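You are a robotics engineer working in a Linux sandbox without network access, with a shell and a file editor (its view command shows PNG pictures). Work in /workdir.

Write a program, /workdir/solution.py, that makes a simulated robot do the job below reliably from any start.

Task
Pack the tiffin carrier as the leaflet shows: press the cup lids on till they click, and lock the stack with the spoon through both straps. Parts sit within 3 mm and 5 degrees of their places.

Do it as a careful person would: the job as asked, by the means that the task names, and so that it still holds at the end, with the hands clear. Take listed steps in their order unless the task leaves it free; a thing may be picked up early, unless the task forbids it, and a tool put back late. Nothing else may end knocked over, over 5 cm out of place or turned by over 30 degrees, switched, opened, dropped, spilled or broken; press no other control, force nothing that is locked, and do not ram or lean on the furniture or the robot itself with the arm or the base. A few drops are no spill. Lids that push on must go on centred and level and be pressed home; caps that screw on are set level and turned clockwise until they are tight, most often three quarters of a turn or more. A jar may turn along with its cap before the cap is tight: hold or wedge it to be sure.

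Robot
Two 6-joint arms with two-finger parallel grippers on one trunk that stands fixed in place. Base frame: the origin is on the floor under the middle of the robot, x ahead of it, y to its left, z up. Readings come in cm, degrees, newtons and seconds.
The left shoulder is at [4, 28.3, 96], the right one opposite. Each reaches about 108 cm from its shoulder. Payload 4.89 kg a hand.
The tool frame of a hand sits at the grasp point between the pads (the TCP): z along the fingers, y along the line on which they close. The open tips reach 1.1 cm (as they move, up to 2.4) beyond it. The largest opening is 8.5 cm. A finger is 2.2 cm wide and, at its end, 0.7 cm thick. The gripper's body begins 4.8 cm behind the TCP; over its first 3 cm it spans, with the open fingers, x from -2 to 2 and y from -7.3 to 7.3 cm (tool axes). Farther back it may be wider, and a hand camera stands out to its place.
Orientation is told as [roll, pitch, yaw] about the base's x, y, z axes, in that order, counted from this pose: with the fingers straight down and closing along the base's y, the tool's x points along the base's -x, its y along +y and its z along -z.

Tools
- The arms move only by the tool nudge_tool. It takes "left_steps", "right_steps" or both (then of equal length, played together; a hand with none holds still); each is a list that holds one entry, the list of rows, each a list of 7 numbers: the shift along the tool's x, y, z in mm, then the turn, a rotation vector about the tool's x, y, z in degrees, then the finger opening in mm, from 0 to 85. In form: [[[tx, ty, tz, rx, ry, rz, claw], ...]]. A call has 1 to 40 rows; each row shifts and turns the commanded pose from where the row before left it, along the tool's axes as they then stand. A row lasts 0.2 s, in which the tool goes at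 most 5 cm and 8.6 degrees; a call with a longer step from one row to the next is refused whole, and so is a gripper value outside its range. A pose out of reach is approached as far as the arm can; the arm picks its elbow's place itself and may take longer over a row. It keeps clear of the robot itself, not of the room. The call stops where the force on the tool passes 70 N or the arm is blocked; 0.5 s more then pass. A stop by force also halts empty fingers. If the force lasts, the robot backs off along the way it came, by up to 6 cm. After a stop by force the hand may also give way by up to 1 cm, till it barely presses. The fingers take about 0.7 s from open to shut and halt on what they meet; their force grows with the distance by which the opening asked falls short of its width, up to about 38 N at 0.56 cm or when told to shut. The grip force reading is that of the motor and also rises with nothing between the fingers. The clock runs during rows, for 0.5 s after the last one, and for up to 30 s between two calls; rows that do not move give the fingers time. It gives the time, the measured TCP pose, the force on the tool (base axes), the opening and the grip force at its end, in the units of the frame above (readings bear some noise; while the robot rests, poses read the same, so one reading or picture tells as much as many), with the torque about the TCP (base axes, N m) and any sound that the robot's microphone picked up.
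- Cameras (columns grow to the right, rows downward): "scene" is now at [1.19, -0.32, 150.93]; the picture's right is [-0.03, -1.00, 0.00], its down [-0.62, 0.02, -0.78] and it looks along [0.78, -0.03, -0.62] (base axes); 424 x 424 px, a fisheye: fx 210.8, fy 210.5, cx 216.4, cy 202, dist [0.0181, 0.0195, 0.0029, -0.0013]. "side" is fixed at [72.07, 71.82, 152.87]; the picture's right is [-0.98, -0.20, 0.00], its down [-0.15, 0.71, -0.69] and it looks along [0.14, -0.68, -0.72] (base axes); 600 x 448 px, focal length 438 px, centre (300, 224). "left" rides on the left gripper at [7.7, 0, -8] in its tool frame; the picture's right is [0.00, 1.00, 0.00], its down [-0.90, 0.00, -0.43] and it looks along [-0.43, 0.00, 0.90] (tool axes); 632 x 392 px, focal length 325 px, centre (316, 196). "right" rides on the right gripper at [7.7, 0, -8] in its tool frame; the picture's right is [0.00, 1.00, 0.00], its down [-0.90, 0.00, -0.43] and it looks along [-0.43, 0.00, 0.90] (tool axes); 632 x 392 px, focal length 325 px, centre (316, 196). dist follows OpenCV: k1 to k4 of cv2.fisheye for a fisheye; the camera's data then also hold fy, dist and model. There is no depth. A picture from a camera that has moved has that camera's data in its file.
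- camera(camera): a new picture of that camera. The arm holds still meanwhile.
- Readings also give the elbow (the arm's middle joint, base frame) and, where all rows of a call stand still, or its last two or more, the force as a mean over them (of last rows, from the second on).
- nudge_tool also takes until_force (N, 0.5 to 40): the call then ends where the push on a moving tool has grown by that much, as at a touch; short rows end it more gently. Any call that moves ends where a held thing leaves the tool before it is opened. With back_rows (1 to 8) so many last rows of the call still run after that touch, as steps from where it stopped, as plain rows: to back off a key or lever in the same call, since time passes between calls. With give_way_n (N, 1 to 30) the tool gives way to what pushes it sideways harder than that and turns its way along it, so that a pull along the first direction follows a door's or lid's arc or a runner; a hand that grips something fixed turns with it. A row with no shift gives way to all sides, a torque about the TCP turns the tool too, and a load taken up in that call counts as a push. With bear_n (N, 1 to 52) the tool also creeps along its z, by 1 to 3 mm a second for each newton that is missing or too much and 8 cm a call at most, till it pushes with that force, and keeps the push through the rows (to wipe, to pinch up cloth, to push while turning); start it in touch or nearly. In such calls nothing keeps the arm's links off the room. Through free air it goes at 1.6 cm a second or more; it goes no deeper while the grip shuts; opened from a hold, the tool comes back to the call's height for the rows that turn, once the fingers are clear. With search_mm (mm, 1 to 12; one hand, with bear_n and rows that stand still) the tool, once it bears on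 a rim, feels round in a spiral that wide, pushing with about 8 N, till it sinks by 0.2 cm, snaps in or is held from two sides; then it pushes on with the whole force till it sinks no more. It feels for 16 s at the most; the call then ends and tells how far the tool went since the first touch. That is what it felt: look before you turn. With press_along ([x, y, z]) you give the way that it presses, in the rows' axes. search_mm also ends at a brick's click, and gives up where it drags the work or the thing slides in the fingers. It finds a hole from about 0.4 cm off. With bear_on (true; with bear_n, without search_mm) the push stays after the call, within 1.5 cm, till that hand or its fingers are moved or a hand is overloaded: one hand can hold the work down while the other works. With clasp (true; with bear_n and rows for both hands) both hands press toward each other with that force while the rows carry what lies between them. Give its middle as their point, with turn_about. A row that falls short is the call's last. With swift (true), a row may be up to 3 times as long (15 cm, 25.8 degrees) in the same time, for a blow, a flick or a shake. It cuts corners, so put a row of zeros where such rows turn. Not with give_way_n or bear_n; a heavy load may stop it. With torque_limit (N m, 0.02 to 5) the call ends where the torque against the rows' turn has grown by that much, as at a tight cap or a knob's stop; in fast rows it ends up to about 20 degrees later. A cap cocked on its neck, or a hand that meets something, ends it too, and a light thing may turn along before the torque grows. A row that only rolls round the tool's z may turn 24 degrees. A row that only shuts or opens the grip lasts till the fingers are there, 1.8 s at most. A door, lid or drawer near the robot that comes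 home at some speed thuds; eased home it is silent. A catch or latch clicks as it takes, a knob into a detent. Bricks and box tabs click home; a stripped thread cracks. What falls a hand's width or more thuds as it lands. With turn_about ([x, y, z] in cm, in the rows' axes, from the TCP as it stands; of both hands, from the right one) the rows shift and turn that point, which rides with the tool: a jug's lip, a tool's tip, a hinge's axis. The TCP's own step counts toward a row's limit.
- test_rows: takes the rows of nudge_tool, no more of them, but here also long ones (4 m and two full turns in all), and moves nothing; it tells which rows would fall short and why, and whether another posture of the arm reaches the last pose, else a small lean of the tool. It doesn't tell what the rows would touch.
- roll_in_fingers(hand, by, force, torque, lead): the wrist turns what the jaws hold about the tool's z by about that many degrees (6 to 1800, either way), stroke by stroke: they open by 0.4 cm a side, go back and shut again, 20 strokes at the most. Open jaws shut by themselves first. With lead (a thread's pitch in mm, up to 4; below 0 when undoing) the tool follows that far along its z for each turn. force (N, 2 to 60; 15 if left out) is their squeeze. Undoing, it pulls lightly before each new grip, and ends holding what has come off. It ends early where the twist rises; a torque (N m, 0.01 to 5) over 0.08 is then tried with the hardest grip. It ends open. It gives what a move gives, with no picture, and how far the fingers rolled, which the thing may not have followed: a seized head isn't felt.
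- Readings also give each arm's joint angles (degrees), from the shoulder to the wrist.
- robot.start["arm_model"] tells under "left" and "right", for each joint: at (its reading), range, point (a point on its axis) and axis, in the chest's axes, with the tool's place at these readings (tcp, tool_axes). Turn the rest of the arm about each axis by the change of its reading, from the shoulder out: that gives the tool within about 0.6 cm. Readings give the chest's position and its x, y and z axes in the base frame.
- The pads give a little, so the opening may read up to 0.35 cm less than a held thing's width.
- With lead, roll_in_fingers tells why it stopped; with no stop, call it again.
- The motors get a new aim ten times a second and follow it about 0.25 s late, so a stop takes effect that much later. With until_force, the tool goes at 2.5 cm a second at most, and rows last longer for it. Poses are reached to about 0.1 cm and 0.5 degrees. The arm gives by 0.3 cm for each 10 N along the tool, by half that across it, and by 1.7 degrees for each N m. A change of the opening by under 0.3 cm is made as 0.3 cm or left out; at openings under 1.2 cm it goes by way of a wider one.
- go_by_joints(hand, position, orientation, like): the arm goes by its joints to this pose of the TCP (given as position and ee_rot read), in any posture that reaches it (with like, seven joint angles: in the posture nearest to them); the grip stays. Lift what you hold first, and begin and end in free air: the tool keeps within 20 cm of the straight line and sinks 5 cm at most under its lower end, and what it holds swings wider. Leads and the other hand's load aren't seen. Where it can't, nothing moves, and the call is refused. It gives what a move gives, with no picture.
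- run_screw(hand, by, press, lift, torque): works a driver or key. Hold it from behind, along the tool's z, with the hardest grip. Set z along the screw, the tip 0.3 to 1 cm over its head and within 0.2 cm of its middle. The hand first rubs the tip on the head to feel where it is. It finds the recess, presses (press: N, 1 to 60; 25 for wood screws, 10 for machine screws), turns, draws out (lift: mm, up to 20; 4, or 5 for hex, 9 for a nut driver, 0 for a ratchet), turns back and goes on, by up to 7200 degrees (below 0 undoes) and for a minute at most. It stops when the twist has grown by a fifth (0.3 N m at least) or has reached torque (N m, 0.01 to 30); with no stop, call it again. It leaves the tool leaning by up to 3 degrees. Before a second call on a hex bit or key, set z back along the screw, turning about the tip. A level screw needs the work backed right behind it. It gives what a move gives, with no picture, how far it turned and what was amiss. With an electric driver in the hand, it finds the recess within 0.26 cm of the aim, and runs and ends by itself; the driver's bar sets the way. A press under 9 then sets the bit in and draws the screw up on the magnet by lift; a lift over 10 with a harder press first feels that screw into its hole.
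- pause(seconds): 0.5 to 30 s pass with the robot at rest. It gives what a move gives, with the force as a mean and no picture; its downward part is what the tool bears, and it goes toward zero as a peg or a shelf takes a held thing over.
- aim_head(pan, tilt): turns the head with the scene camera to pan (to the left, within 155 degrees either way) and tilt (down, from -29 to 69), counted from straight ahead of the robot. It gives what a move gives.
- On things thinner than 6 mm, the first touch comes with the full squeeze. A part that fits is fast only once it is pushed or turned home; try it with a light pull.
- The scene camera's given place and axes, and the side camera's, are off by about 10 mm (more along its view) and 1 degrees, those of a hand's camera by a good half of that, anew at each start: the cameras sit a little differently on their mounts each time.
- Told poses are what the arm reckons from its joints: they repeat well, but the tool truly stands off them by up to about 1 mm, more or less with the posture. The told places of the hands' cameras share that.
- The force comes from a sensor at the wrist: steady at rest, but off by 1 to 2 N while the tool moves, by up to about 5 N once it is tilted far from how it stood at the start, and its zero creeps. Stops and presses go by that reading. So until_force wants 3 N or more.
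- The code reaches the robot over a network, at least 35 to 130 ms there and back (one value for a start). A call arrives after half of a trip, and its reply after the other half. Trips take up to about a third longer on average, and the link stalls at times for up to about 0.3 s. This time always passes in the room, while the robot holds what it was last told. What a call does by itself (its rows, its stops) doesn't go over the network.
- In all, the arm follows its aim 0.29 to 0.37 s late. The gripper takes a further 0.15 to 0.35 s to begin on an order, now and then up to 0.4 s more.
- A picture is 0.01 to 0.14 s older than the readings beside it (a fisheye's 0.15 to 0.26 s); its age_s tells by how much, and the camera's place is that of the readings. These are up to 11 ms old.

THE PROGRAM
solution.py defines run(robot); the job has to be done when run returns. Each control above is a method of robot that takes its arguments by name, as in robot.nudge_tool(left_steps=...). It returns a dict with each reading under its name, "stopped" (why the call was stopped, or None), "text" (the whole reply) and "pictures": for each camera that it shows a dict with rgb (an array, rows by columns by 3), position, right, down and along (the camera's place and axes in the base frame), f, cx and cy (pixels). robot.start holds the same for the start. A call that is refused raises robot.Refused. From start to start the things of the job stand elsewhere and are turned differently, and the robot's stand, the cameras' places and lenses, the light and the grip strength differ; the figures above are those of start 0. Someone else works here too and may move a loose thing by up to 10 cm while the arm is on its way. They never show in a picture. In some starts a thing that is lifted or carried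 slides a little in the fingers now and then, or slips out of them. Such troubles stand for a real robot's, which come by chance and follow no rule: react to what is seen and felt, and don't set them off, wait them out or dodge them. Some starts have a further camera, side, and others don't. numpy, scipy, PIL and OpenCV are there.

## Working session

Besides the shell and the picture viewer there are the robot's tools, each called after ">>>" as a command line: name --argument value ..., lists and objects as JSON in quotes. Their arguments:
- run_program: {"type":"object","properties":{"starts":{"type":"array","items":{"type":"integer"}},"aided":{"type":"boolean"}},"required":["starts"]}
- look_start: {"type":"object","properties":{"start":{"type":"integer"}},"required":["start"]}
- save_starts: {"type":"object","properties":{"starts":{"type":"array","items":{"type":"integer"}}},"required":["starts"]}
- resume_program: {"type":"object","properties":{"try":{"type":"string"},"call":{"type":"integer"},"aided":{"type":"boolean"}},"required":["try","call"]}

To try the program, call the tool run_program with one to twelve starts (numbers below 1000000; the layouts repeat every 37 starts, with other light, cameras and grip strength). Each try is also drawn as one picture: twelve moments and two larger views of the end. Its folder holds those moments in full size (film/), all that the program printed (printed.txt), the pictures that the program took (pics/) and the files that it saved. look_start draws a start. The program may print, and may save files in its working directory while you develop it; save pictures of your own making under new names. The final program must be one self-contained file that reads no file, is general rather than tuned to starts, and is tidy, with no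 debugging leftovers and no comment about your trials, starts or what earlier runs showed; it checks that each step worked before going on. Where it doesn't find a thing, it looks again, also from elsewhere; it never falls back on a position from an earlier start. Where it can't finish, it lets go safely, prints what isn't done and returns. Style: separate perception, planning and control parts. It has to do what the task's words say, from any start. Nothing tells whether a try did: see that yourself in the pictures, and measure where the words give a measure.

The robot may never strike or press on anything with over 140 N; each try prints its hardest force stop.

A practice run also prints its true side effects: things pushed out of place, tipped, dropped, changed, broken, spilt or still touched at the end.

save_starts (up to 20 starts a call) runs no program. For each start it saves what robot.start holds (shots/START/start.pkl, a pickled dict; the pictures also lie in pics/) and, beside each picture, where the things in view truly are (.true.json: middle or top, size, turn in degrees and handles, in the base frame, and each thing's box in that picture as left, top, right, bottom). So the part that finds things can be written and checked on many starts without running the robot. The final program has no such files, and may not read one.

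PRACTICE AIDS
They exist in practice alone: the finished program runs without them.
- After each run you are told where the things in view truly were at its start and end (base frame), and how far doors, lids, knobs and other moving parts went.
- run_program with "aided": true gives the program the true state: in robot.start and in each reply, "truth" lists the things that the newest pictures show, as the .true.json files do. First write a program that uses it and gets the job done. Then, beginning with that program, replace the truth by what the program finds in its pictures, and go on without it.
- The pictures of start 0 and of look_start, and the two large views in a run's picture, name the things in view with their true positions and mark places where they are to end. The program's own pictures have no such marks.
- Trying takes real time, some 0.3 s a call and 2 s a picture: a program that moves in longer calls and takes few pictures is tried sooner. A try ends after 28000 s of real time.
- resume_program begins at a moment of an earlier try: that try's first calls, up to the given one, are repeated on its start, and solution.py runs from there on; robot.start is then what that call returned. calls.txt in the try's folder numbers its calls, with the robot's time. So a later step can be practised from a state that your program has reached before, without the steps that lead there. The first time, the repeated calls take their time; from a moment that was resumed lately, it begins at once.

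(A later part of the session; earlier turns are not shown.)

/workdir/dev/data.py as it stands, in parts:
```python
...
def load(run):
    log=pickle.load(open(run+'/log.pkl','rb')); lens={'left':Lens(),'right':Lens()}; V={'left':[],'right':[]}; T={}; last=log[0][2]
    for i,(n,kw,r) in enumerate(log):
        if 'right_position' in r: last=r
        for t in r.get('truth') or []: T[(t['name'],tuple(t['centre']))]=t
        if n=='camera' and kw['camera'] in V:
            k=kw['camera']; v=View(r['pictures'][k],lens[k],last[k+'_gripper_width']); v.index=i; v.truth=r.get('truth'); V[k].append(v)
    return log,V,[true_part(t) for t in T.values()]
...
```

```bash
cd /workdir && for r in 015_start0 015_start5 015_start6 016_start0 016_start5 016_start6; do echo == $r; ls runs/$r | tr '\n' ' '; grep -iE "CLAW|gf|grip" runs/$r/out.txt runs/$r/printed.txt 2>/dev/null | cut -c1-190 | head -12; done 2>&1 | head -70
```

```text
== 015_start0
calls.txt film film.png log.pkl out.txt pics printed.txt solution.py runs/015_start0/out.txt:CLAW 35
runs/015_start0/out.txt:[4] grip right cmd [ 90.57 -20.94  78.86] [-0.2 -8.1 -0.1] at [90.57, -20.94, 78.84] [-0.2, -8.1, -0.1] F [ 0.   -0.12  1.21] M [0.1, -0.04, 0.03] w 3.51 0.4 stopped 
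runs/015_start0/out.txt:[11] grip right cmd [ 90.58 -21.    78.89] [ 0. -8.  0.] at [90.59, -21.02, 78.84] [-0.1, -8.1, 0.0] F [0.6  0.39 0.22] M [-0.01, 0.05, 0.02] w 4.83 0.1  
runs/015_start0/out.txt:CLAW 34
runs/015_start0/out.txt:[17] grip right cmd [ 87.33 -28.41  78.83] [-0.1 -8.1  0. ] at [87.31, -28.43, 78.91] [0.0, -8.1, 0.0] F [-0.31 -0.17  2.57] M [0.04, 0.04, 0.03] w 3.39 4.1  
runs/015_start0/out.txt:[24] grip right cmd [ 87.28 -28.4   78.89] [ 0. -8.  0.] at [87.3, -28.38, 78.84] [0.0, -8.2, 0.0] F [ 0.46 -0.38  1.97] M [0.05, 0.02, 0.01] w 4.83 0.1  
runs/015_start0/out.txt:CLAW 33
runs/015_start0/out.txt:[30] grip right cmd [ 90.6  -34.51  78.81] [  0.  -8. -15.] at [90.59, -34.5, 78.82] [0.0, -8.1, -15.0] F [-0.12  0.13  1.71] M [0.03, 0.12, 0.04] w 3.36 0.4 stopped 
runs/015_start0/out.txt:[37] grip right cmd [ 90.59 -34.52  78.89] [  0.  -8. -15.] at [90.59, -34.51, 78.86] [0.0, -8.1, -15.0] F [ 0.3  -0.31  1.  ] M [0.06, 0.0, 0.03] w 4.89 0.1  
== 015_start5
calls.txt film film.png log.pkl out.txt pics printed.txt solution.py runs/015_start5/out.txt:CLAW 32
runs/015_start5/out.txt:[4] grip right cmd [ 73.87 -21.07  78.9 ] [-0.  -7.9 -0.2] at [73.86, -21.07, 78.9] [0.1, -7.9, -0.2] F [-0.62 -0.54  1.46] M [0.09, -0.06, 0.02] w 3.28 0.9 stopped i
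runs/015_start5/out.txt:[11] grip right cmd [ 73.88 -21.    78.89] [ 0. -8.  0.] at [73.88, -21.04, 78.89] [0.1, -7.9, -0.2] F [0.   0.49 0.59] M [-0.04, 0.0, 0.0] w 4.83 0.2  
runs/015_start5/out.txt:CLAW 30
runs/015_start5/out.txt:[17] grip right cmd [ 79.95 -21.73  78.83] [ 0.1 -7.9 -0.2] at [79.93, -21.73, 78.86] [0.0, -8.0, -0.2] F [-0.84  0.14  1.95] M [0.01, -0.03, 0.02] w 3.09 1.3 stopped
runs/015_start5/out.txt:[24] grip right cmd [ 79.98 -21.7   78.89] [ 0. -8.  0.] at [79.95, -21.69, 78.86] [0.0, -8.0, -0.2] F [ 0.07 -0.4   0.74] M [0.09, 0.01, 0.04] w 4.83 0.1  
runs/015_start5/out.txt:CLAW 27
runs/015_start5/out.txt:[30] grip right cmd [ 75.47 -39.64  78.89] [  0.1  -8.2 -14.9] at [75.47, -39.64, 78.97] [0.1, -8.3, -14.9] F [-0.35  0.16  2.58] M [0.02, 0.02, 0.02] w 2.96 8.1  
runs/015_start5/out.txt:[37] grip right cmd [ 75.49 -39.62  78.89] [  0.  -8. -15.] at [75.47, -39.59, 78.9] [-0.1, -8.0, -14.9] F [-0.44 -0.26  2.58] M [0.07, 0.01, 0.03] w 4.83 0.1  
== 015_start6
calls.txt film film.png log.pkl out.txt pics printed.txt solution.py runs/015_start6/out.txt:CLAW 38
runs/015_start6/out.txt:[4] grip right cmd [ 79.5  -20.68  78.93] [  0.1  -8.1 -30.1] at [79.49, -20.67, 78.89] [0.1, -8.1, -30.1] F [-0.54  0.1   1.11] M [-0.05, -0.05, -0.01] w 3.8 0.0 sto
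runs/015_start6/out.txt:[11] grip right cmd [ 79.52 -20.64  78.89] [  0.  -8. -30.] at [79.52, -20.63, 78.84] [0.1, -8.1, -30.1] F [-0.24  0.15  0.69] M [0.0, -0.05, 0.01] w 4.81 0.2  
runs/015_start6/out.txt:CLAW 37
runs/015_start6/out.txt:[17] grip right cmd [ 79.68 -27.86  78.82] [-0.1 -7.9 45.1] at [79.68, -27.86, 78.86] [-0.1, -7.9, 45.1] F [0.04 0.4  0.78] M [-0.04, 0.01, 0.0] w 3.67 2.0  
runs/015_start6/out.txt:[24] grip right cmd [ 79.67 -27.83  78.89] [-0. -8. 45.] at [79.69, -27.83, 78.86] [-0.1, -7.9, 45.1] F [-0.07  0.37  0.49] M [-0.07, -0.05, 0.0] w 4.81 0.0  
runs/015_start6/out.txt:CLAW 36
runs/015_start6/out.txt:[30] grip right cmd [ 79.8  -34.08  78.85] [  0.   -7.7 -45.1] at [79.8, -34.08, 78.9] [0.0, -7.7, -45.1] F [-0.49 -0.14  1.34] M [0.03, -0.04, 0.01] w 3.63 2.1  
runs/015_start6/out.txt:[37] grip right cmd [ 79.77 -34.17  78.89] [  0.  -8. -45.] at [79.7, -34.27, 78.91] [-0.1, -8.2, -45.1] F [ 0.07 -0.11  0.63] M [0.03, 0.01, 0.0] w 4.77 0.1  
== 016_start0
calls.txt film film.png log.pkl out.txt pics printed.txt solution.py runs/016_start0/out.txt:CLAW 35
runs/016_start0/out.txt:[4] grip right cmd [ 90.57 -20.94  78.86] [-0.2 -8.1 -0.1] at [90.58, -20.94, 78.86] [-0.2, -8.1, -0.1] F [0.18 0.05 0.76] M [0.01, 0.09, 0.01] w 4.83 0.1  
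runs/016_start0/out.txt:[5] grip right cmd [ 90.57 -20.94  78.86] [-0.2 -8.1 -0.1] at [90.57, -20.94, 78.86] [-0.2, -8.1, -0.1] F [0.19 0.04 0.78] M [-0.02, 0.05, 0.01] w 4.44 0.0  
runs/016_start0/out.txt:[6] grip right cmd [ 90.57 -20.94  78.86] [-0.2 -8.1 -0.1] at [90.58, -20.94, 78.86] [-0.2, -8.1, -0.1] F [0.16 0.07 0.78] M [-0.02, 0.03, 0.0] w 4.11 0.0  
runs/016_start0/out.txt:[7] grip right cmd [ 90.57 -20.94  78.86] [-0.2 -8.1 -0.1] at [90.56, -20.94, 78.9] [-0.2, -8.1, -0.1] F [0.03 0.05 1.23] M [-0.03, 0.06, 0.0] w 3.96 0.1  
runs/016_start0/out.txt:[8] grip right cmd [ 90.57 -20.94  78.86] [-0.2 -8.1 -0.1] at [90.55, -20.94, 78.84] [-0.2, -8.1, -0.1] F [0.09 0.04 1.48] M [0.13, 0.0, 0.03] w 3.63 1.0 stopped in r
runs/016_start0/out.txt:[15] grip right cmd [ 90.58 -21.    78.89] [ 0. -8.  0.] at [90.57, -21.0, 78.84] [-0.2, -8.1, -0.1] F [ 0.15 -0.17  0.88] M [0.07, -0.01, 0.03] w 4.83 0.0  
runs/016_start0/out.txt:CLAW 35
runs/016_start0/out.txt:[21] grip right cmd [ 87.29 -28.42  78.83] [ 0.  -7.9 -0.1] at [87.29, -28.41, 78.84] [0.0, -8.0, -0.1] F [-0.35 -0.16  0.86] M [0.02, -0.04, 0.03] w 4.83 0.1  
runs/016_start0/out.txt:[22] grip right cmd [ 87.29 -28.42  78.83] [ 0.  -7.9 -0.1] at [87.29, -28.42, 78.84] [0.0, -8.0, -0.1] F [-0.36 -0.18  0.88] M [0.06, -0.04, 0.03] w 4.44 0.0  
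runs/016_start0/out.txt:[23] grip right cmd [ 87.29 -28.42  78.83] [ 0.  -7.9 -0.1] at [87.29, -28.42, 78.84] [0.0, -8.0, -0.1] F [-0.35 -0.15  0.87] M [0.04, -0.03, 0.02] w 4.11 0.0  
runs/016_start0/out.txt:[24] grip right cmd [ 87.29 -28.42  78.83] [ 0.  -7.9 -0.1] at [87.29, -28.42, 78.86] [0.0, -8.0, -0.1] F [-0.39 -0.22  1.14] M [0.04, -0.07, 0.02] w 3.87 0.5  
== 016_start5
calls.txt film film.png log.pkl out.txt pics printed.txt solution.py runs/016_start5/out.txt:CLAW 33
runs/016_start5/out.txt:[4] grip right cmd [ 73.9  -21.08  78.93] [ 0.1 -8.1 -0.2] at [73.91, -21.08, 78.93] [0.1, -8.1, -0.2] F [-0.53 -0.8   0.47] M [0.14, -0.04, 0.03] w 4.64 0.1  
runs/016_start5/out.txt:[5] grip right cmd [ 73.9  -21.08  78.93] [ 0.1 -8.1 -0.2] at [73.91, -21.08, 78.93] [0.1, -8.1, -0.2] F [-0.54 -0.76  0.46] M [0.13, -0.03, 0.04] w 4.24 0.0  
runs/016_start5/out.txt:[6] grip right cmd [ 73.9  -21.08  78.93] [ 0.1 -8.1 -0.2] at [73.91, -21.08, 78.93] [0.1, -8.1, -0.2] F [-0.54 -0.72  0.48] M [0.08, -0.07, 0.03] w 3.93 0.1  
runs/016_start5/out.txt:[7] grip right cmd [ 73.9  -21.08  78.93] [ 0.1 -8.1 -0.2] at [73.9, -21.08, 78.98] [0.1, -8.1, -0.2] F [-0.73 -0.72  1.3 ] M [0.13, -0.04, 0.04] w 3.53 2.0  
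runs/016_start5/out.txt:[8] grip right cmd [ 73.9  -21.08  78.93] [ 0.1 -8.1 -0.2] at [73.89, -21.08, 78.98] [0.1, -8.1, -0.2] F [-0.81 -0.77  2.85] M [0.12, -0.09, 0.03] w 3.36 4.3  
runs/016_start5/out.txt:[15] grip right cmd [ 73.88 -21.    78.89] [ 0. -8.  0.] at [73.84, -21.0, 78.82] [0.0, -7.9, 0.3] F [0.3  0.34 0.86] M [-0.06, 0.09, 0.0] w 4.77 0.0  
runs/016_start5/out.txt:CLAW 33
runs/016_start5/out.txt:[21] grip right cmd [ 79.96 -21.66  78.78] [ 0.  -7.8  0.3] at [79.96, -21.66, 78.78] [0.0, -7.9, 0.3] F [-1.43 -0.75  0.14] M [0.13, -0.22, 0.04] w 4.56 0.1  
runs/016_start5/out.txt:[22] grip right cmd [ 79.96 -21.66  78.78] [ 0.  -7.8  0.3] at [79.96, -21.66, 78.78] [0.0, -7.9, 0.3] F [-1.42 -0.76  0.16] M [0.14, -0.19, 0.03] w 4.28 0.1  
runs/016_start5/out.txt:[23] grip right cmd [ 79.96 -21.66  78.78] [ 0.  -7.8  0.3] at [79.96, -21.66, 78.78] [0.0, -7.9, 0.3] F [-1.42 -0.77  0.18] M [0.13, -0.22, 0.02] w 3.97 0.1  
runs/016_start5/out.txt:[24] grip right cmd [ 79.96 -21.66  78.78] [ 0.  -7.8  0.3] at [79.95, -21.66, 78.83] [0.0, -7.9, 0.3] F [-1.53 -0.84  0.74] M [0.15, -0.17, 0.04] w 3.59 1.6  
== 016_start6
calls.txt film film.png log.pkl out.txt pics printed.txt solution.py runs/016_start6/out.txt:CLAW 37
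runs/016_start6/out.txt:[4] grip right cmd [ 79.5  -20.68  78.93] [  0.1  -8.1 -30.1] at [79.5, -20.68, 78.93] [0.1, -8.1, -30.1] F [-0.39  0.14  0.49] M [-0.02, -0.06, -0.01] w 4.64 0.0  
runs/016_start6/out.txt:[5] grip right cmd [ 79.5  -20.68  78.93] [  0.1  -8.1 -30.1] at [79.5, -20.68, 78.93] [0.1, -8.1, -30.1] F [-0.39  0.17  0.48] M [-0.01, -0.1, 0.0] w 4.33 0.1  
runs/016_start6/out.txt:[6] grip right cmd [ 79.5  -20.68  78.93] [  0.1  -8.1 -30.1] at [79.5, -20.68, 78.93] [0.1, -8.1, -30.1] F [-0.38  0.2   0.47] M [-0.03, -0.06, -0.01] w 4.03 0.0  
runs/016_start6/out.txt:[7] grip right cmd [ 79.5  -20.68  78.93] [  0.1  -8.1 -30.1] at [79.48, -20.67, 78.9] [0.1, -8.1, -30.1] F [-0.65  0.17  1.53] M [-0.05, 0.02, -0.01] w 3.93 0.2  
runs/016_start6/out.txt:[14] grip right cmd [ 79.52 -20.64  78.89] [  0.  -8. -30.] at [79.47, -20.61, 78.8] [0.1, -8.1, -30.1] F [-0.21  0.17  1.07] M [0.0, -0.04, 0.01] w 4.83 0.1  
runs/016_start6/out.txt:CLAW 37
runs/016_start6/out.txt:[20] grip right cmd [ 79.69 -27.84  78.82] [-0.1 -7.9 45.1] at [79.68, -27.84, 78.81] [-0.1, -7.9, 45.1] F [-0.08  0.2   0.1 ] M [0.0, -0.05, 0.0] w 4.64 0.0  
runs/016_start6/out.txt:[21] grip right cmd [ 79.69 -27.84  78.82] [-0.1 -7.9 45.1] at [79.68, -27.84, 78.81] [-0.1, -7.9, 45.1] F [-0.08  0.2   0.1 ] M [-0.02, -0.02, 0.0] w 4.33 0.1  
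runs/016_start6/out.txt:[22] grip right cmd [ 79.69 -27.84  78.82] [-0.1 -7.9 45.1] at [79.68, -27.84, 78.81] [-0.1, -7.9, 45.1] F [-0.08  0.25  0.11] M [0.03, -0.03, 0.0] w 4.03 0.0  
runs/016_start6/out.txt:[23] grip right cmd [ 79.69 -27.84  78.82] [-0.1 -7.9 45.1] at [79.68, -27.85, 78.85] [-0.1, -7.9, 45.1] F [-0.12  0.16  0.58] M [-0.01, -0.03, -0.01] w 3.67 1.5  
runs/016_start6/out.txt:[30] grip right cmd [ 79.67 -27.83  78.89] [-0. -8. 45.] at [79.66, -27.86, 78.88] [-0.1, -7.9, 45.1] F [0.02 0.52 0.04] M [-0.08, 0.02, 0.0] w 4.83 0.2  
```

```bash
cd /workdir && python3 - <<'E'
import pickle
for run,rg in (('016_start0',(6,16)),('016_start0',(24,33)),('016_start6',(6,15)),('016_start6',(23,31)),('016_start6',(38,46)),('015_start6',(29,37))):
    log=pickle.load(open(f'runs/{run}/log.pkl','rb'))
    print(run)
    for i in range(*rg):
        if i>=len(log): break
        e=log[i]; n,kw,r=e[:3] if len(e)>=3 else (None,None,None)
        if n=='nudge_tool' and 'right_steps' in kw:
            print('  ',i,len(kw['right_steps'][0]),'claw',round(kw['right_steps'][0][-1][6],1),'w',r['right_gripper_width'],'gf',r['right_grip_force'],(r['stopped'] or '')[:60])
E
```

```text
016_start0
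   6 1 claw 41.4 w 4.11 gf 0.0 
   7 1 claw 38.2 w 3.96 gf 0.1 
   8 1 claw 35.0 w 3.63 gf 1.0 stopped in row 1 (right hand): the held thing left the tool;
   9 3 claw 35.0 w 3.57 gf 1.0 
   10 3 claw 35.0 w 3.57 gf 0.2 
   12 6 claw 35.0 w 3.57 gf 0.4 
   14 7 claw 35.0 w 3.57 gf 0.3 
   15 1 claw 48.0 w 4.83 gf 0.0 
016_start0
   24 1 claw 38.2 w 3.87 gf 0.5 
   25 1 claw 35.0 w 3.57 gf 0.5 stopped in row 1 (right hand): the held thing left the tool;
   26 3 claw 35.0 w 3.57 gf 0.8 
   27 3 claw 35.0 w 3.57 gf 0.9 
   29 6 claw 35.0 w 3.57 gf 0.7 
   31 7 claw 35.0 w 3.57 gf 1.0 
   32 1 claw 48.0 w 4.83 gf 0.0 
016_start6
   6 1 claw 40.2 w 4.03 gf 0.0 
   7 1 claw 37.0 w 3.93 gf 0.2 
   8 3 claw 37.0 w 3.76 gf 0.8 stopped in row 1 (right hand): the held thing left the tool;
   9 3 claw 37.0 w 3.76 gf 0.5 
   11 6 claw 37.0 w 3.76 gf 0.3 
   13 7 claw 37.0 w 3.72 gf 0.1 
   14 1 claw 48.0 w 4.83 gf 0.1 
016_start6
   23 1 claw 37.0 w 3.67 gf 1.5 
   24 3 claw 37.0 w 3.67 gf 1.5 
   25 3 claw 37.0 w 3.67 gf 1.1 
   27 6 claw 37.0 w 3.67 gf 1.1 
   29 7 claw 37.0 w 3.67 gf 1.5 
   30 1 claw 48.0 w 4.83 gf 0.2 
016_start6
   38 1 claw 40.2 w 4.03 gf 0.0 
   39 1 claw 37.0 w 3.67 gf 2.2 
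   40 3 claw 37.0 w 3.67 gf 1.1 
   41 3 claw 37.0 w 3.63 gf 1.2 
   43 6 claw 37.0 w 3.63 gf 1.0 
   45 7 claw 37.0 w 3.63 gf 1.7 
015_start6
   29 2 claw 52.0 w 5.21 gf 0.0 
   30 1 claw 36.0 w 3.63 gf 2.1 
   31 3 claw 36.0 w 3.63 gf 1.8 
   32 3 claw 36.0 w 3.63 gf 1.0 
   34 6 claw 36.0 w 3.63 gf 1.6 
   36 7 claw 36.0 w 3.63 gf 1.3 
```

```bash
cd /workdir && for r in 015_start0 015_start5 015_start6 016_start0 016_start5 016_start6; do echo == $r; grep -vE "^\[[0-9]+\] (go|still)" runs/$r/out.txt | sed -E 's/cmd .* w /w /' | grep -vE "w 4\.[1-9]" | cut -c1-150 | head -24; done 2>&1 | head -120; cat runs/016_start0/printed.txt | tail -5 | cut -c1-300
```

```text
== 015_start0
   best [(np.float64(0.9947452287562621), 0), (np.float64(0.9897383597340237), 15), (np.float64(0.9792325821063222), -15), (np.float64(0.9742261145168
     fried dumpling [90.9, -21.0, 77.4] 90.0 0 [75.6, 79.2]
CLAW 35
[4] grip right w 3.51 0.4 stopped in row 1 ( {'stopped in row 1 (right hand)': 'the held thing left the tool; the commanded pose is now the measured o
     fried dumpling [90.9, -21.0, 89.5] 90.0 0 [87.7, 91.3]
     fried dumpling [90.9, -21.1, 80.4] 90.0 0 [78.6, 82.2]
     fried dumpling [90.9, -21.1, 77.4] 90.0 0 [75.6, 79.2]
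   best [(np.float64(0.9998543810580894), 0), (np.float64(0.9842995703521885), -15), (np.float64(0.9745892490554191), 15), (np.float64(0.9690434639864
     fried dumpling [87.6, -28.4, 77.4] -155.0 0 [75.6, 79.2]
CLAW 34
[17] grip right w 3.39 4.1  
     fried dumpling [87.5, -28.5, 89.4] -155.0 1 [87.5, 91.2]
     fried dumpling [87.5, -28.4, 80.3] -155.0 1 [78.5, 82.2]
     fried dumpling [87.6, -28.5, 77.4] -155.0 0 [75.6, 79.2]
   best [(np.float64(0.9886758677642233), -15), (np.float64(0.9731497348985563), -30), (np.float64(0.9647363324617635), 30), (np.float64(0.95764636719
     fried dumpling [90.9, -34.6, 77.4] 170.0 0 [75.6, 79.2]
CLAW 33
[30] grip right w 3.36 0.4 stopped in row 1 ( {'stopped in row 1 (right hand)': 'the held thing left the tool; the commanded pose is now the measured 
     fried dumpling [90.9, -34.6, 89.5] 170.0 0 [87.7, 91.3]
     fried dumpling [90.9, -34.6, 80.5] 170.0 0 [78.7, 82.3]
     fried dumpling [90.9, -34.6, 77.4] 171.0 0 [75.6, 79.2]
== 015_start5
   best [(np.float64(0.9934241733422217), 0), (np.float64(0.9908969450403132), 15), (np.float64(0.9777563036197258), -15), (np.float64(0.9752280169199
     fried dumpling [74.2, -21.0, 77.4] -81.0 0 [75.6, 79.2]
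CLAW 32
[4] grip right w 3.28 0.9 stopped in row 1 ( {'stopped in row 1 (right hand)': 'the held thing left the tool; the commanded pose is now the measured o
     fried dumpling [74.2, -20.9, 89.4] -81.0 0 [87.6, 91.2]
     fried dumpling [74.2, -21.0, 80.4] -81.0 0 [78.6, 82.2]
     fried dumpling [74.2, -21.0, 77.4] -81.0 0 [75.6, 79.2]
   best [(np.float64(0.9945226286491183), 0), (np.float64(0.9898641569758042), 15), (np.float64(0.9789165946986988), -15), (np.float64(0.9742594250918
     fried dumpling [80.3, -21.7, 77.4] -69.0 0 [75.6, 79.2]
CLAW 30
[17] grip right w 3.09 1.3 stopped in row 1 ( {'stopped in row 1 (right hand)': 'the held thing left the tool; the commanded pose is now the measured 
     fried dumpling [80.3, -21.6, 89.5] -70.0 1 [87.6, 91.3]
     fried dumpling [80.3, -21.6, 80.4] -70.0 1 [78.6, 82.2]
     fried dumpling [80.3, -21.6, 77.4] -70.0 0 [75.6, 79.2]
   best [(np.float64(0.993903647170183), -15), (np.float64(0.9903977820711063), 0), (np.float64(0.9782162454220155), -30), (np.float64(0.9747106958762
     fried dumpling [75.8, -39.7, 77.4] 66.0 0 [75.6, 79.2]
CLAW 27
[30] grip right w 2.96 8.1  
     fried dumpling [75.8, -39.6, 89.3] 66.0 1 [87.5, 91.1]
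     fried dumpling [75.8, -39.6, 80.3] 66.0 1 [78.5, 82.1]
     fried dumpling [75.8, -39.6, 77.4] 66.0 0 [75.6, 79.2]
== 015_start6
   best [(np.float64(0.962588408491708), -30), (np.float64(0.9594189803616306), 45), (np.float64(0.9470595724389684), -45), (np.float64(0.943898479233
     fried dumpling [79.8, -20.8, 77.4] 91.0 0 [75.6, 79.2]
CLAW 38
[4] grip right w 3.8 0.0 stopped in row 1 ( {'stopped in row 1 (right hand)': 'the held thing left the tool; the commanded pose is now the measured on
     fried dumpling [79.8, -20.8, 89.3] 91.0 0 [87.5, 91.1]
     fried dumpling [79.9, -20.8, 80.3] 91.0 0 [78.5, 82.1]
     fried dumpling [79.8, -20.8, 77.4] 91.0 0 [75.6, 79.2]
   best [(np.float64(0.953983825673841), 45), (np.float64(0.9523940194703554), -45), (np.float64(0.9384836162036939), 60), (np.float64(0.8491930225970
     fried dumpling [79.9, -27.6, 77.4] 131.0 0 [75.6, 79.2]
CLAW 37
[17] grip right w 3.67 2.0  
     fried dumpling [79.9, -27.6, 89.5] 131.0 0 [87.7, 91.3]
     fried dumpling [79.9, -27.6, 80.4] 131.0 0 [78.6, 82.3]
     fried dumpling [79.9, -27.6, 77.4] 131.0 0 [75.6, 79.2]
   best [(np.float64(0.9578485812659016), -45), (np.float64(0.9223264694726232), -60), (np.float64(0.7334387481884229), -30), (np.float64(0.5290656571
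     fried dumpling [80.0, -34.4, 77.4] 171.0 0 [75.6, 79.2]
CLAW 36
[30] grip right w 3.63 2.1  
     fried dumpling [79.9, -34.5, 89.5] 171.0 1 [87.6, 91.3]
     fried dumpling [80.0, -34.5, 80.4] 171.0 1 [78.5, 82.2]
     fried dumpling [80.0, -34.5, 77.4] 171.0 0 [75.6, 79.2]
== 016_start0
   best [(np.float64(0.9947452287562621), 0), (np.float64(0.9897383597340237), 15), (np.float64(0.9792325821063222), -15), (np.float64(0.9742261145168
     fried dumpling [90.9, -21.0, 77.4] 90.0 0 [75.6, 79.2]
CLAW 35
[7] grip right w 3.96 0.1  
[8] grip right w 3.63 1.0 stopped in row 1 ( {'stopped in row 1 (right hand)': 'the held thing left the tool; the commanded pose is now the measured o
     fried dumpling [90.9, -21.0, 89.4] 90.0 0 [87.6, 91.2]
     fried dumpling [90.9, -21.1, 80.5] 90.0 0 [78.7, 82.3]
     fried dumpling [90.9, -21.1, 77.4] 90.0 0 [75.6, 79.2]
   best [(np.float64(0.9998543810580894), 0), (np.float64(0.9842995703521885), -15), (np.float64(0.9745892490554191), 15), (np.float64(0.9690434639864
     fried dumpling [87.6, -28.4, 77.4] -155.0 0 [75.6, 79.2]
CLAW 35
[24] grip right w 3.87 0.5  
[25] grip right w 3.57 0.5 stopped in row 1 ( {'stopped in row 1 (right hand)': 'the held thing left the tool; the commanded pose is now the measured 
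     fried dumpling [87.6, -28.5, 89.5] -155.0 0 [87.7, 91.3]
     fried dumpling [87.6, -28.5, 80.4] -155.0 0 [78.6, 82.2]
     fried dumpling [87.6, -28.5, 77.4] -155.0 0 [75.6, 79.2]
   best [(np.float64(0.9886758677642233), -15), (np.float64(0.9731497348985563), -30), (np.float64(0.9647363324617635), 30), (np.float64(0.95764636719
     fried dumpling [90.9, -34.6, 77.4] 170.0 0 [75.6, 79.2]
CLAW 35
[41] grip right w 3.72 1.0  
[42] grip right w 3.51 3.2  
     fried dumpling [90.9, -34.7, 89.3] 170.0 0 [87.5, 91.1]
     fried dumpling [90.9, -34.7, 80.3] 170.0 0 [78.5, 82.1]
     fried dumpling [90.9, -34.7, 77.4] 170.0 0 [75.6, 79.2]
== 016_start5
   best [(np.float64(0.9934241733422217), 0), (np.float64(0.9908969450403132), 15), (np.float64(0.9777563036197258), -15), (np.float64(0.9752280169199
     fried dumpling [74.2, -21.0, 77.4] -81.0 0 [75.6, 79.2]
CLAW 33
[6] grip right w 3.93 0.1  
[7] grip right w 3.53 2.0  
[8] grip right w 3.36 4.3  
     fried dumpling [74.1, -20.9, 89.3] -81.0 0 [87.5, 91.1]
     fried dumpling [74.1, -20.9, 80.3] -80.0 0 [78.4, 82.1]
     fried dumpling [74.1, -20.9, 77.4] -80.0 0 [75.6, 79.2]
   best [(np.float64(0.9945226286491183), 0), (np.float64(0.9898641569758042), 15), (np.float64(0.9789165946986988), -15), (np.float64(0.9742594250918
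     fried dumpling [80.3, -21.7, 77.4] -69.0 0 [75.6, 79.2]
CLAW 33
[23] grip right w 3.97 0.1  
[24] grip right w 3.59 1.6  
[25] grip right w 3.36 1.8 stopped in row 1 ( {'stopped in row 1 (right hand)': 'the held thing left the tool; the commanded pose is now the measured 
     fried dumpling [80.3, -21.6, 89.5] -70.0 0 [87.7, 91.3]
     fried dumpling [80.3, -21.6, 80.6] -70.0 0 [78.8, 82.4]
     fried dumpling [80.3, -21.6, 77.4] -71.0 0 [75.6, 79.2]
   best [(np.float64(0.993903647170183), -15), (np.float64(0.9903977820711063), 0), (np.float64(0.9782162454220155), -30), (np.float64(0.9747106958762
     fried dumpling [75.8, -39.7, 77.4] 66.0 0 [75.6, 79.2]
CLAW 33
[40] grip right w 3.93 0.4  
[41] grip right w 3.53 2.4  
[42] grip right w 3.36 4.3  
== 016_start6
   best [(np.float64(0.962588408491708), -30), (np.float64(0.9594189803616306), 45), (np.float64(0.9470595724389684), -45), (np.float64(0.943898479233
     fried dumpling [79.8, -20.8, 77.4] 91.0 0 [75.6, 79.2]
CLAW 37
```

```bash
cd /workdir && grep -h "held " runs/021_start*/out.txt | grep moved | sed -E 's/ +/ /g' | awk '{print}' | cut -c1-150 | awk 'NR%2==0' | head -70
```

```text
[68] held deep tin s0.67 tilt 0.6/0 err [-0.13 0.03 -0.02] moved [-0.06 0.02 0.19 0.53 -0.01 0.36]
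[93] held cup s0.76 tilt 0.6/0 err [0.08 0.01 0.01] moved [-0.02 0.01 0.05 0.4 -0.31 0. ]
[56] held frame s0.72 tilt 0.6/1 err [ 0.09 0.1 -0.1 ] yaw -0.5 moved [-0.18 -0.01 -0.04 -0.45 0.11 0.17]
[80] held deep tin s0.70 tilt 0.3/0 err [ 0.04 -0.07 -0.08] moved [ 0. 0.02 -0. 0.16 -0.06 -0.01]
[125] held cup s0.75 tilt 0.1/1 err [ 0.05 0.04 -0.14] moved [-0.01 0. 0.02 -0.14 -0.41 -0.01]
[174] held cup s0.78 tilt 0.9/1 err [-0.06 -0.08 -0.02] moved [ 0.01 -0. 0.01 -0.06 -0.54 -0.04]
[222] held cup s0.79 tilt 0.3/1 err [ 0.1 0.02 -0.17] moved [ 0.02 -0. -0.01 -0.18 -0.38 0. ]
[274] held cup s0.80 tilt 0.6/0 err [ 0.08 -0.04 -0.1 ] moved [-0.02 0. 0.05 0.07 -0.25 -0. ]
[326] held cup s0.80 tilt 0.6/1 err [ 0.05 0. -0.13] moved [-0.04 -0.01 0.06 -0.45 -0.54 -0. ]
[378] held cup s0.81 tilt 0.3/1 err [ 0.09 -0.03 -0.06] moved [-0.07 0. 0.02 0.07 -0.5 0. ]
[430] held cup s0.80 tilt 0.4/1 err [ 0.05 -0. -0.11] moved [-0.01 0. 0.07 0.05 -0.64 0. ]
[482] held cup s0.81 tilt 0.3/1 err [ 0.02 -0.04 -0.08] moved [-0.02 0. 0.06 0.08 -0.51 0. ]
[534] held cup s0.81 tilt 0.6/0 err [ 0.09 -0.02 -0.11] moved [-0.09 -0.01 0.06 -0.12 -0.4 0. ]
[68] held deep tin s0.64 tilt 0.5/1 err [ 0.12 -0.03 -0.08] moved [-0.09 0.06 0.05 0.38 -0.01 0.54]
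[93] held cup s0.81 tilt 1.4/0 err [ 0.13 -0.01 -0.06] moved [ 0.02 0. 0.05 0.2 -1.32 0. ]
[117] held cup s0.70 tilt 0.5/0 err [0.07 0.07 0.07] moved [ 0.06 0. 0.02 -0.06 -0.5 -0.03]
[141] held cup s0.68 tilt 1.0/1 err [ 0.04 0.1 -0.02] moved [ 0.08 -0.01 0.03 -0.07 -0.89 -0.08]
[165] held lid s0.59 tilt 0.0 at [72.29 -4.45 94.15] moved [ 0.05 -0. -0.08 0.19 -0.22 0. ]
[190] held lid s0.58 tilt 0.6/1 err [ 0.05 0.06 -0.02] moved [-0.07 -0.01 0.01 -0.28 0.18 -0.08]
[215] held lid s0.54 tilt 0.2/1 err [-0.01 0.05 0.04] moved [-0.03 0. 0.04 -0.16 0.24 -0.04]
[241] held closed cup s0.59 tilt 0.5/1 err [ 0. 0.09 -0.08] moved [-0. 0. -0.04 -0.01 -0.1 -0. ]
[266] held deep tin s0.62 tilt 1.0/1 err [ 0.12 -0.05 0.09] moved [ 0.07 -0.04 0.05 -0.93 -0.49 0.33]
[291] held divider s0.58 tilt 1.1/1 err [ 0.04 0.06 -0.06] yaw -0.4 moved [ 0.06 -0.03 -0.08 -0.49 -0.15 -0.01]
[317] held dumpling s0.00 tilt 0.3/1 err [-0.02 0.04 0.03] moved [ 0. -0. 0. -0. 0. 0.]
[45] held frame s0.73 tilt 0.1/0 err [ 0.03 0. -0.25] yaw 0.2 moved [-0.06 0.01 0.07 -0.3 0.17 0.15]
[70] held deep tin s0.58 tilt 0.6/1 err [-0.14 -0.07 -0.03] moved [ 0.01 -0. 0.02 0.05 0.28 -0.08]
[95] held cup s0.72 tilt 0.4/1 err [ 0.13 -0.01 -0.12] moved [-0.01 -0.01 0.02 -0.26 -0.14 -0.01]
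[119] held cup s0.77 tilt 0.5/0 err [ 0.06 -0.04 -0.1 ] moved [ 0.01 -0. -0. -0.2 -0.18 -0.13]
[143] held cup s0.74 tilt 0.4/1 err [ 0.03 0.06 -0.13] moved [-0.01 -0.01 0.01 -0.1 -0.15 -0.08]
[167] held lid s0.68 tilt 0.3/0 err [-0.04 0.01 -0.07] moved [-0.03 -0. -0.01 0.03 0.41 -0.01]
[193] held closed cup s0.63 tilt 0.1/0 err [ 0.07 0.01 -0.08] moved [-0. -0.01 0.01 0. 0.04 -0.01]
[229] held lid s0.56 tilt 0.1 at [67.97 -0.5 80.94] moved [ 0.01 -0.01 -0.01 -0.05 -0.02 -0.02]
[255] held closed cup s0.64 tilt 0.3/1 err [-0.01 -0.04 -0.13] moved [ 0.01 0.01 -0.01 0.05 -0.09 0.04]
[279] held lid s0.56 tilt 0.2/0 err [-0.01 0.04 -0.08] moved [ 0.03 -0. -0.01 -0.06 -0.47 0.08]
[305] held closed cup s0.60 tilt 0.5/1 err [ 0.09 -0.11 -0.17] moved [ 0.05 -0.01 -0.05 -0.22 -0.19 0.12]
[330] held deep tin s0.59 tilt 0.3/1 err [-0.1 -0.05 0.23] moved [ 0.04 0.01 -0.08 0.3 -0.08 -0.19]
[355] held divider s0.64 tilt 0.3/0 err [ 0.01 -0.04 -0.06] yaw 0.1 moved [ 0.04 -0.02 -0.02 -0.22 -0.45 -0.03]
[381] held dumpling s0.00 tilt 0.1/1 err [ 0.09 -0. 0.01] moved [-0. 0. -0. 0. -0. 0.]
[407] held dumpling s0.00 tilt 0.3 at [71.15 -0.31 83.89] moved [-0. 0. -0. 0. -0. 0.]
[443] held dumpling s0.00 tilt 0.2/1 err [ 0.09 0.06 -0.15] moved [-0. 0. -0. -0. 0. 0.]
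[469] held dumpling s0.00 tilt 0.3/1 err [-0.02 -0.05 -0.24] moved [ 0. -0. -0. -0. -0. -0.]
[496] held dumpling s0.39 tilt 0.1/0 err [-0.09 -0.02 0.11] moved [ 0.06 0. -0.08 0.01 -0.01 0.01]
```

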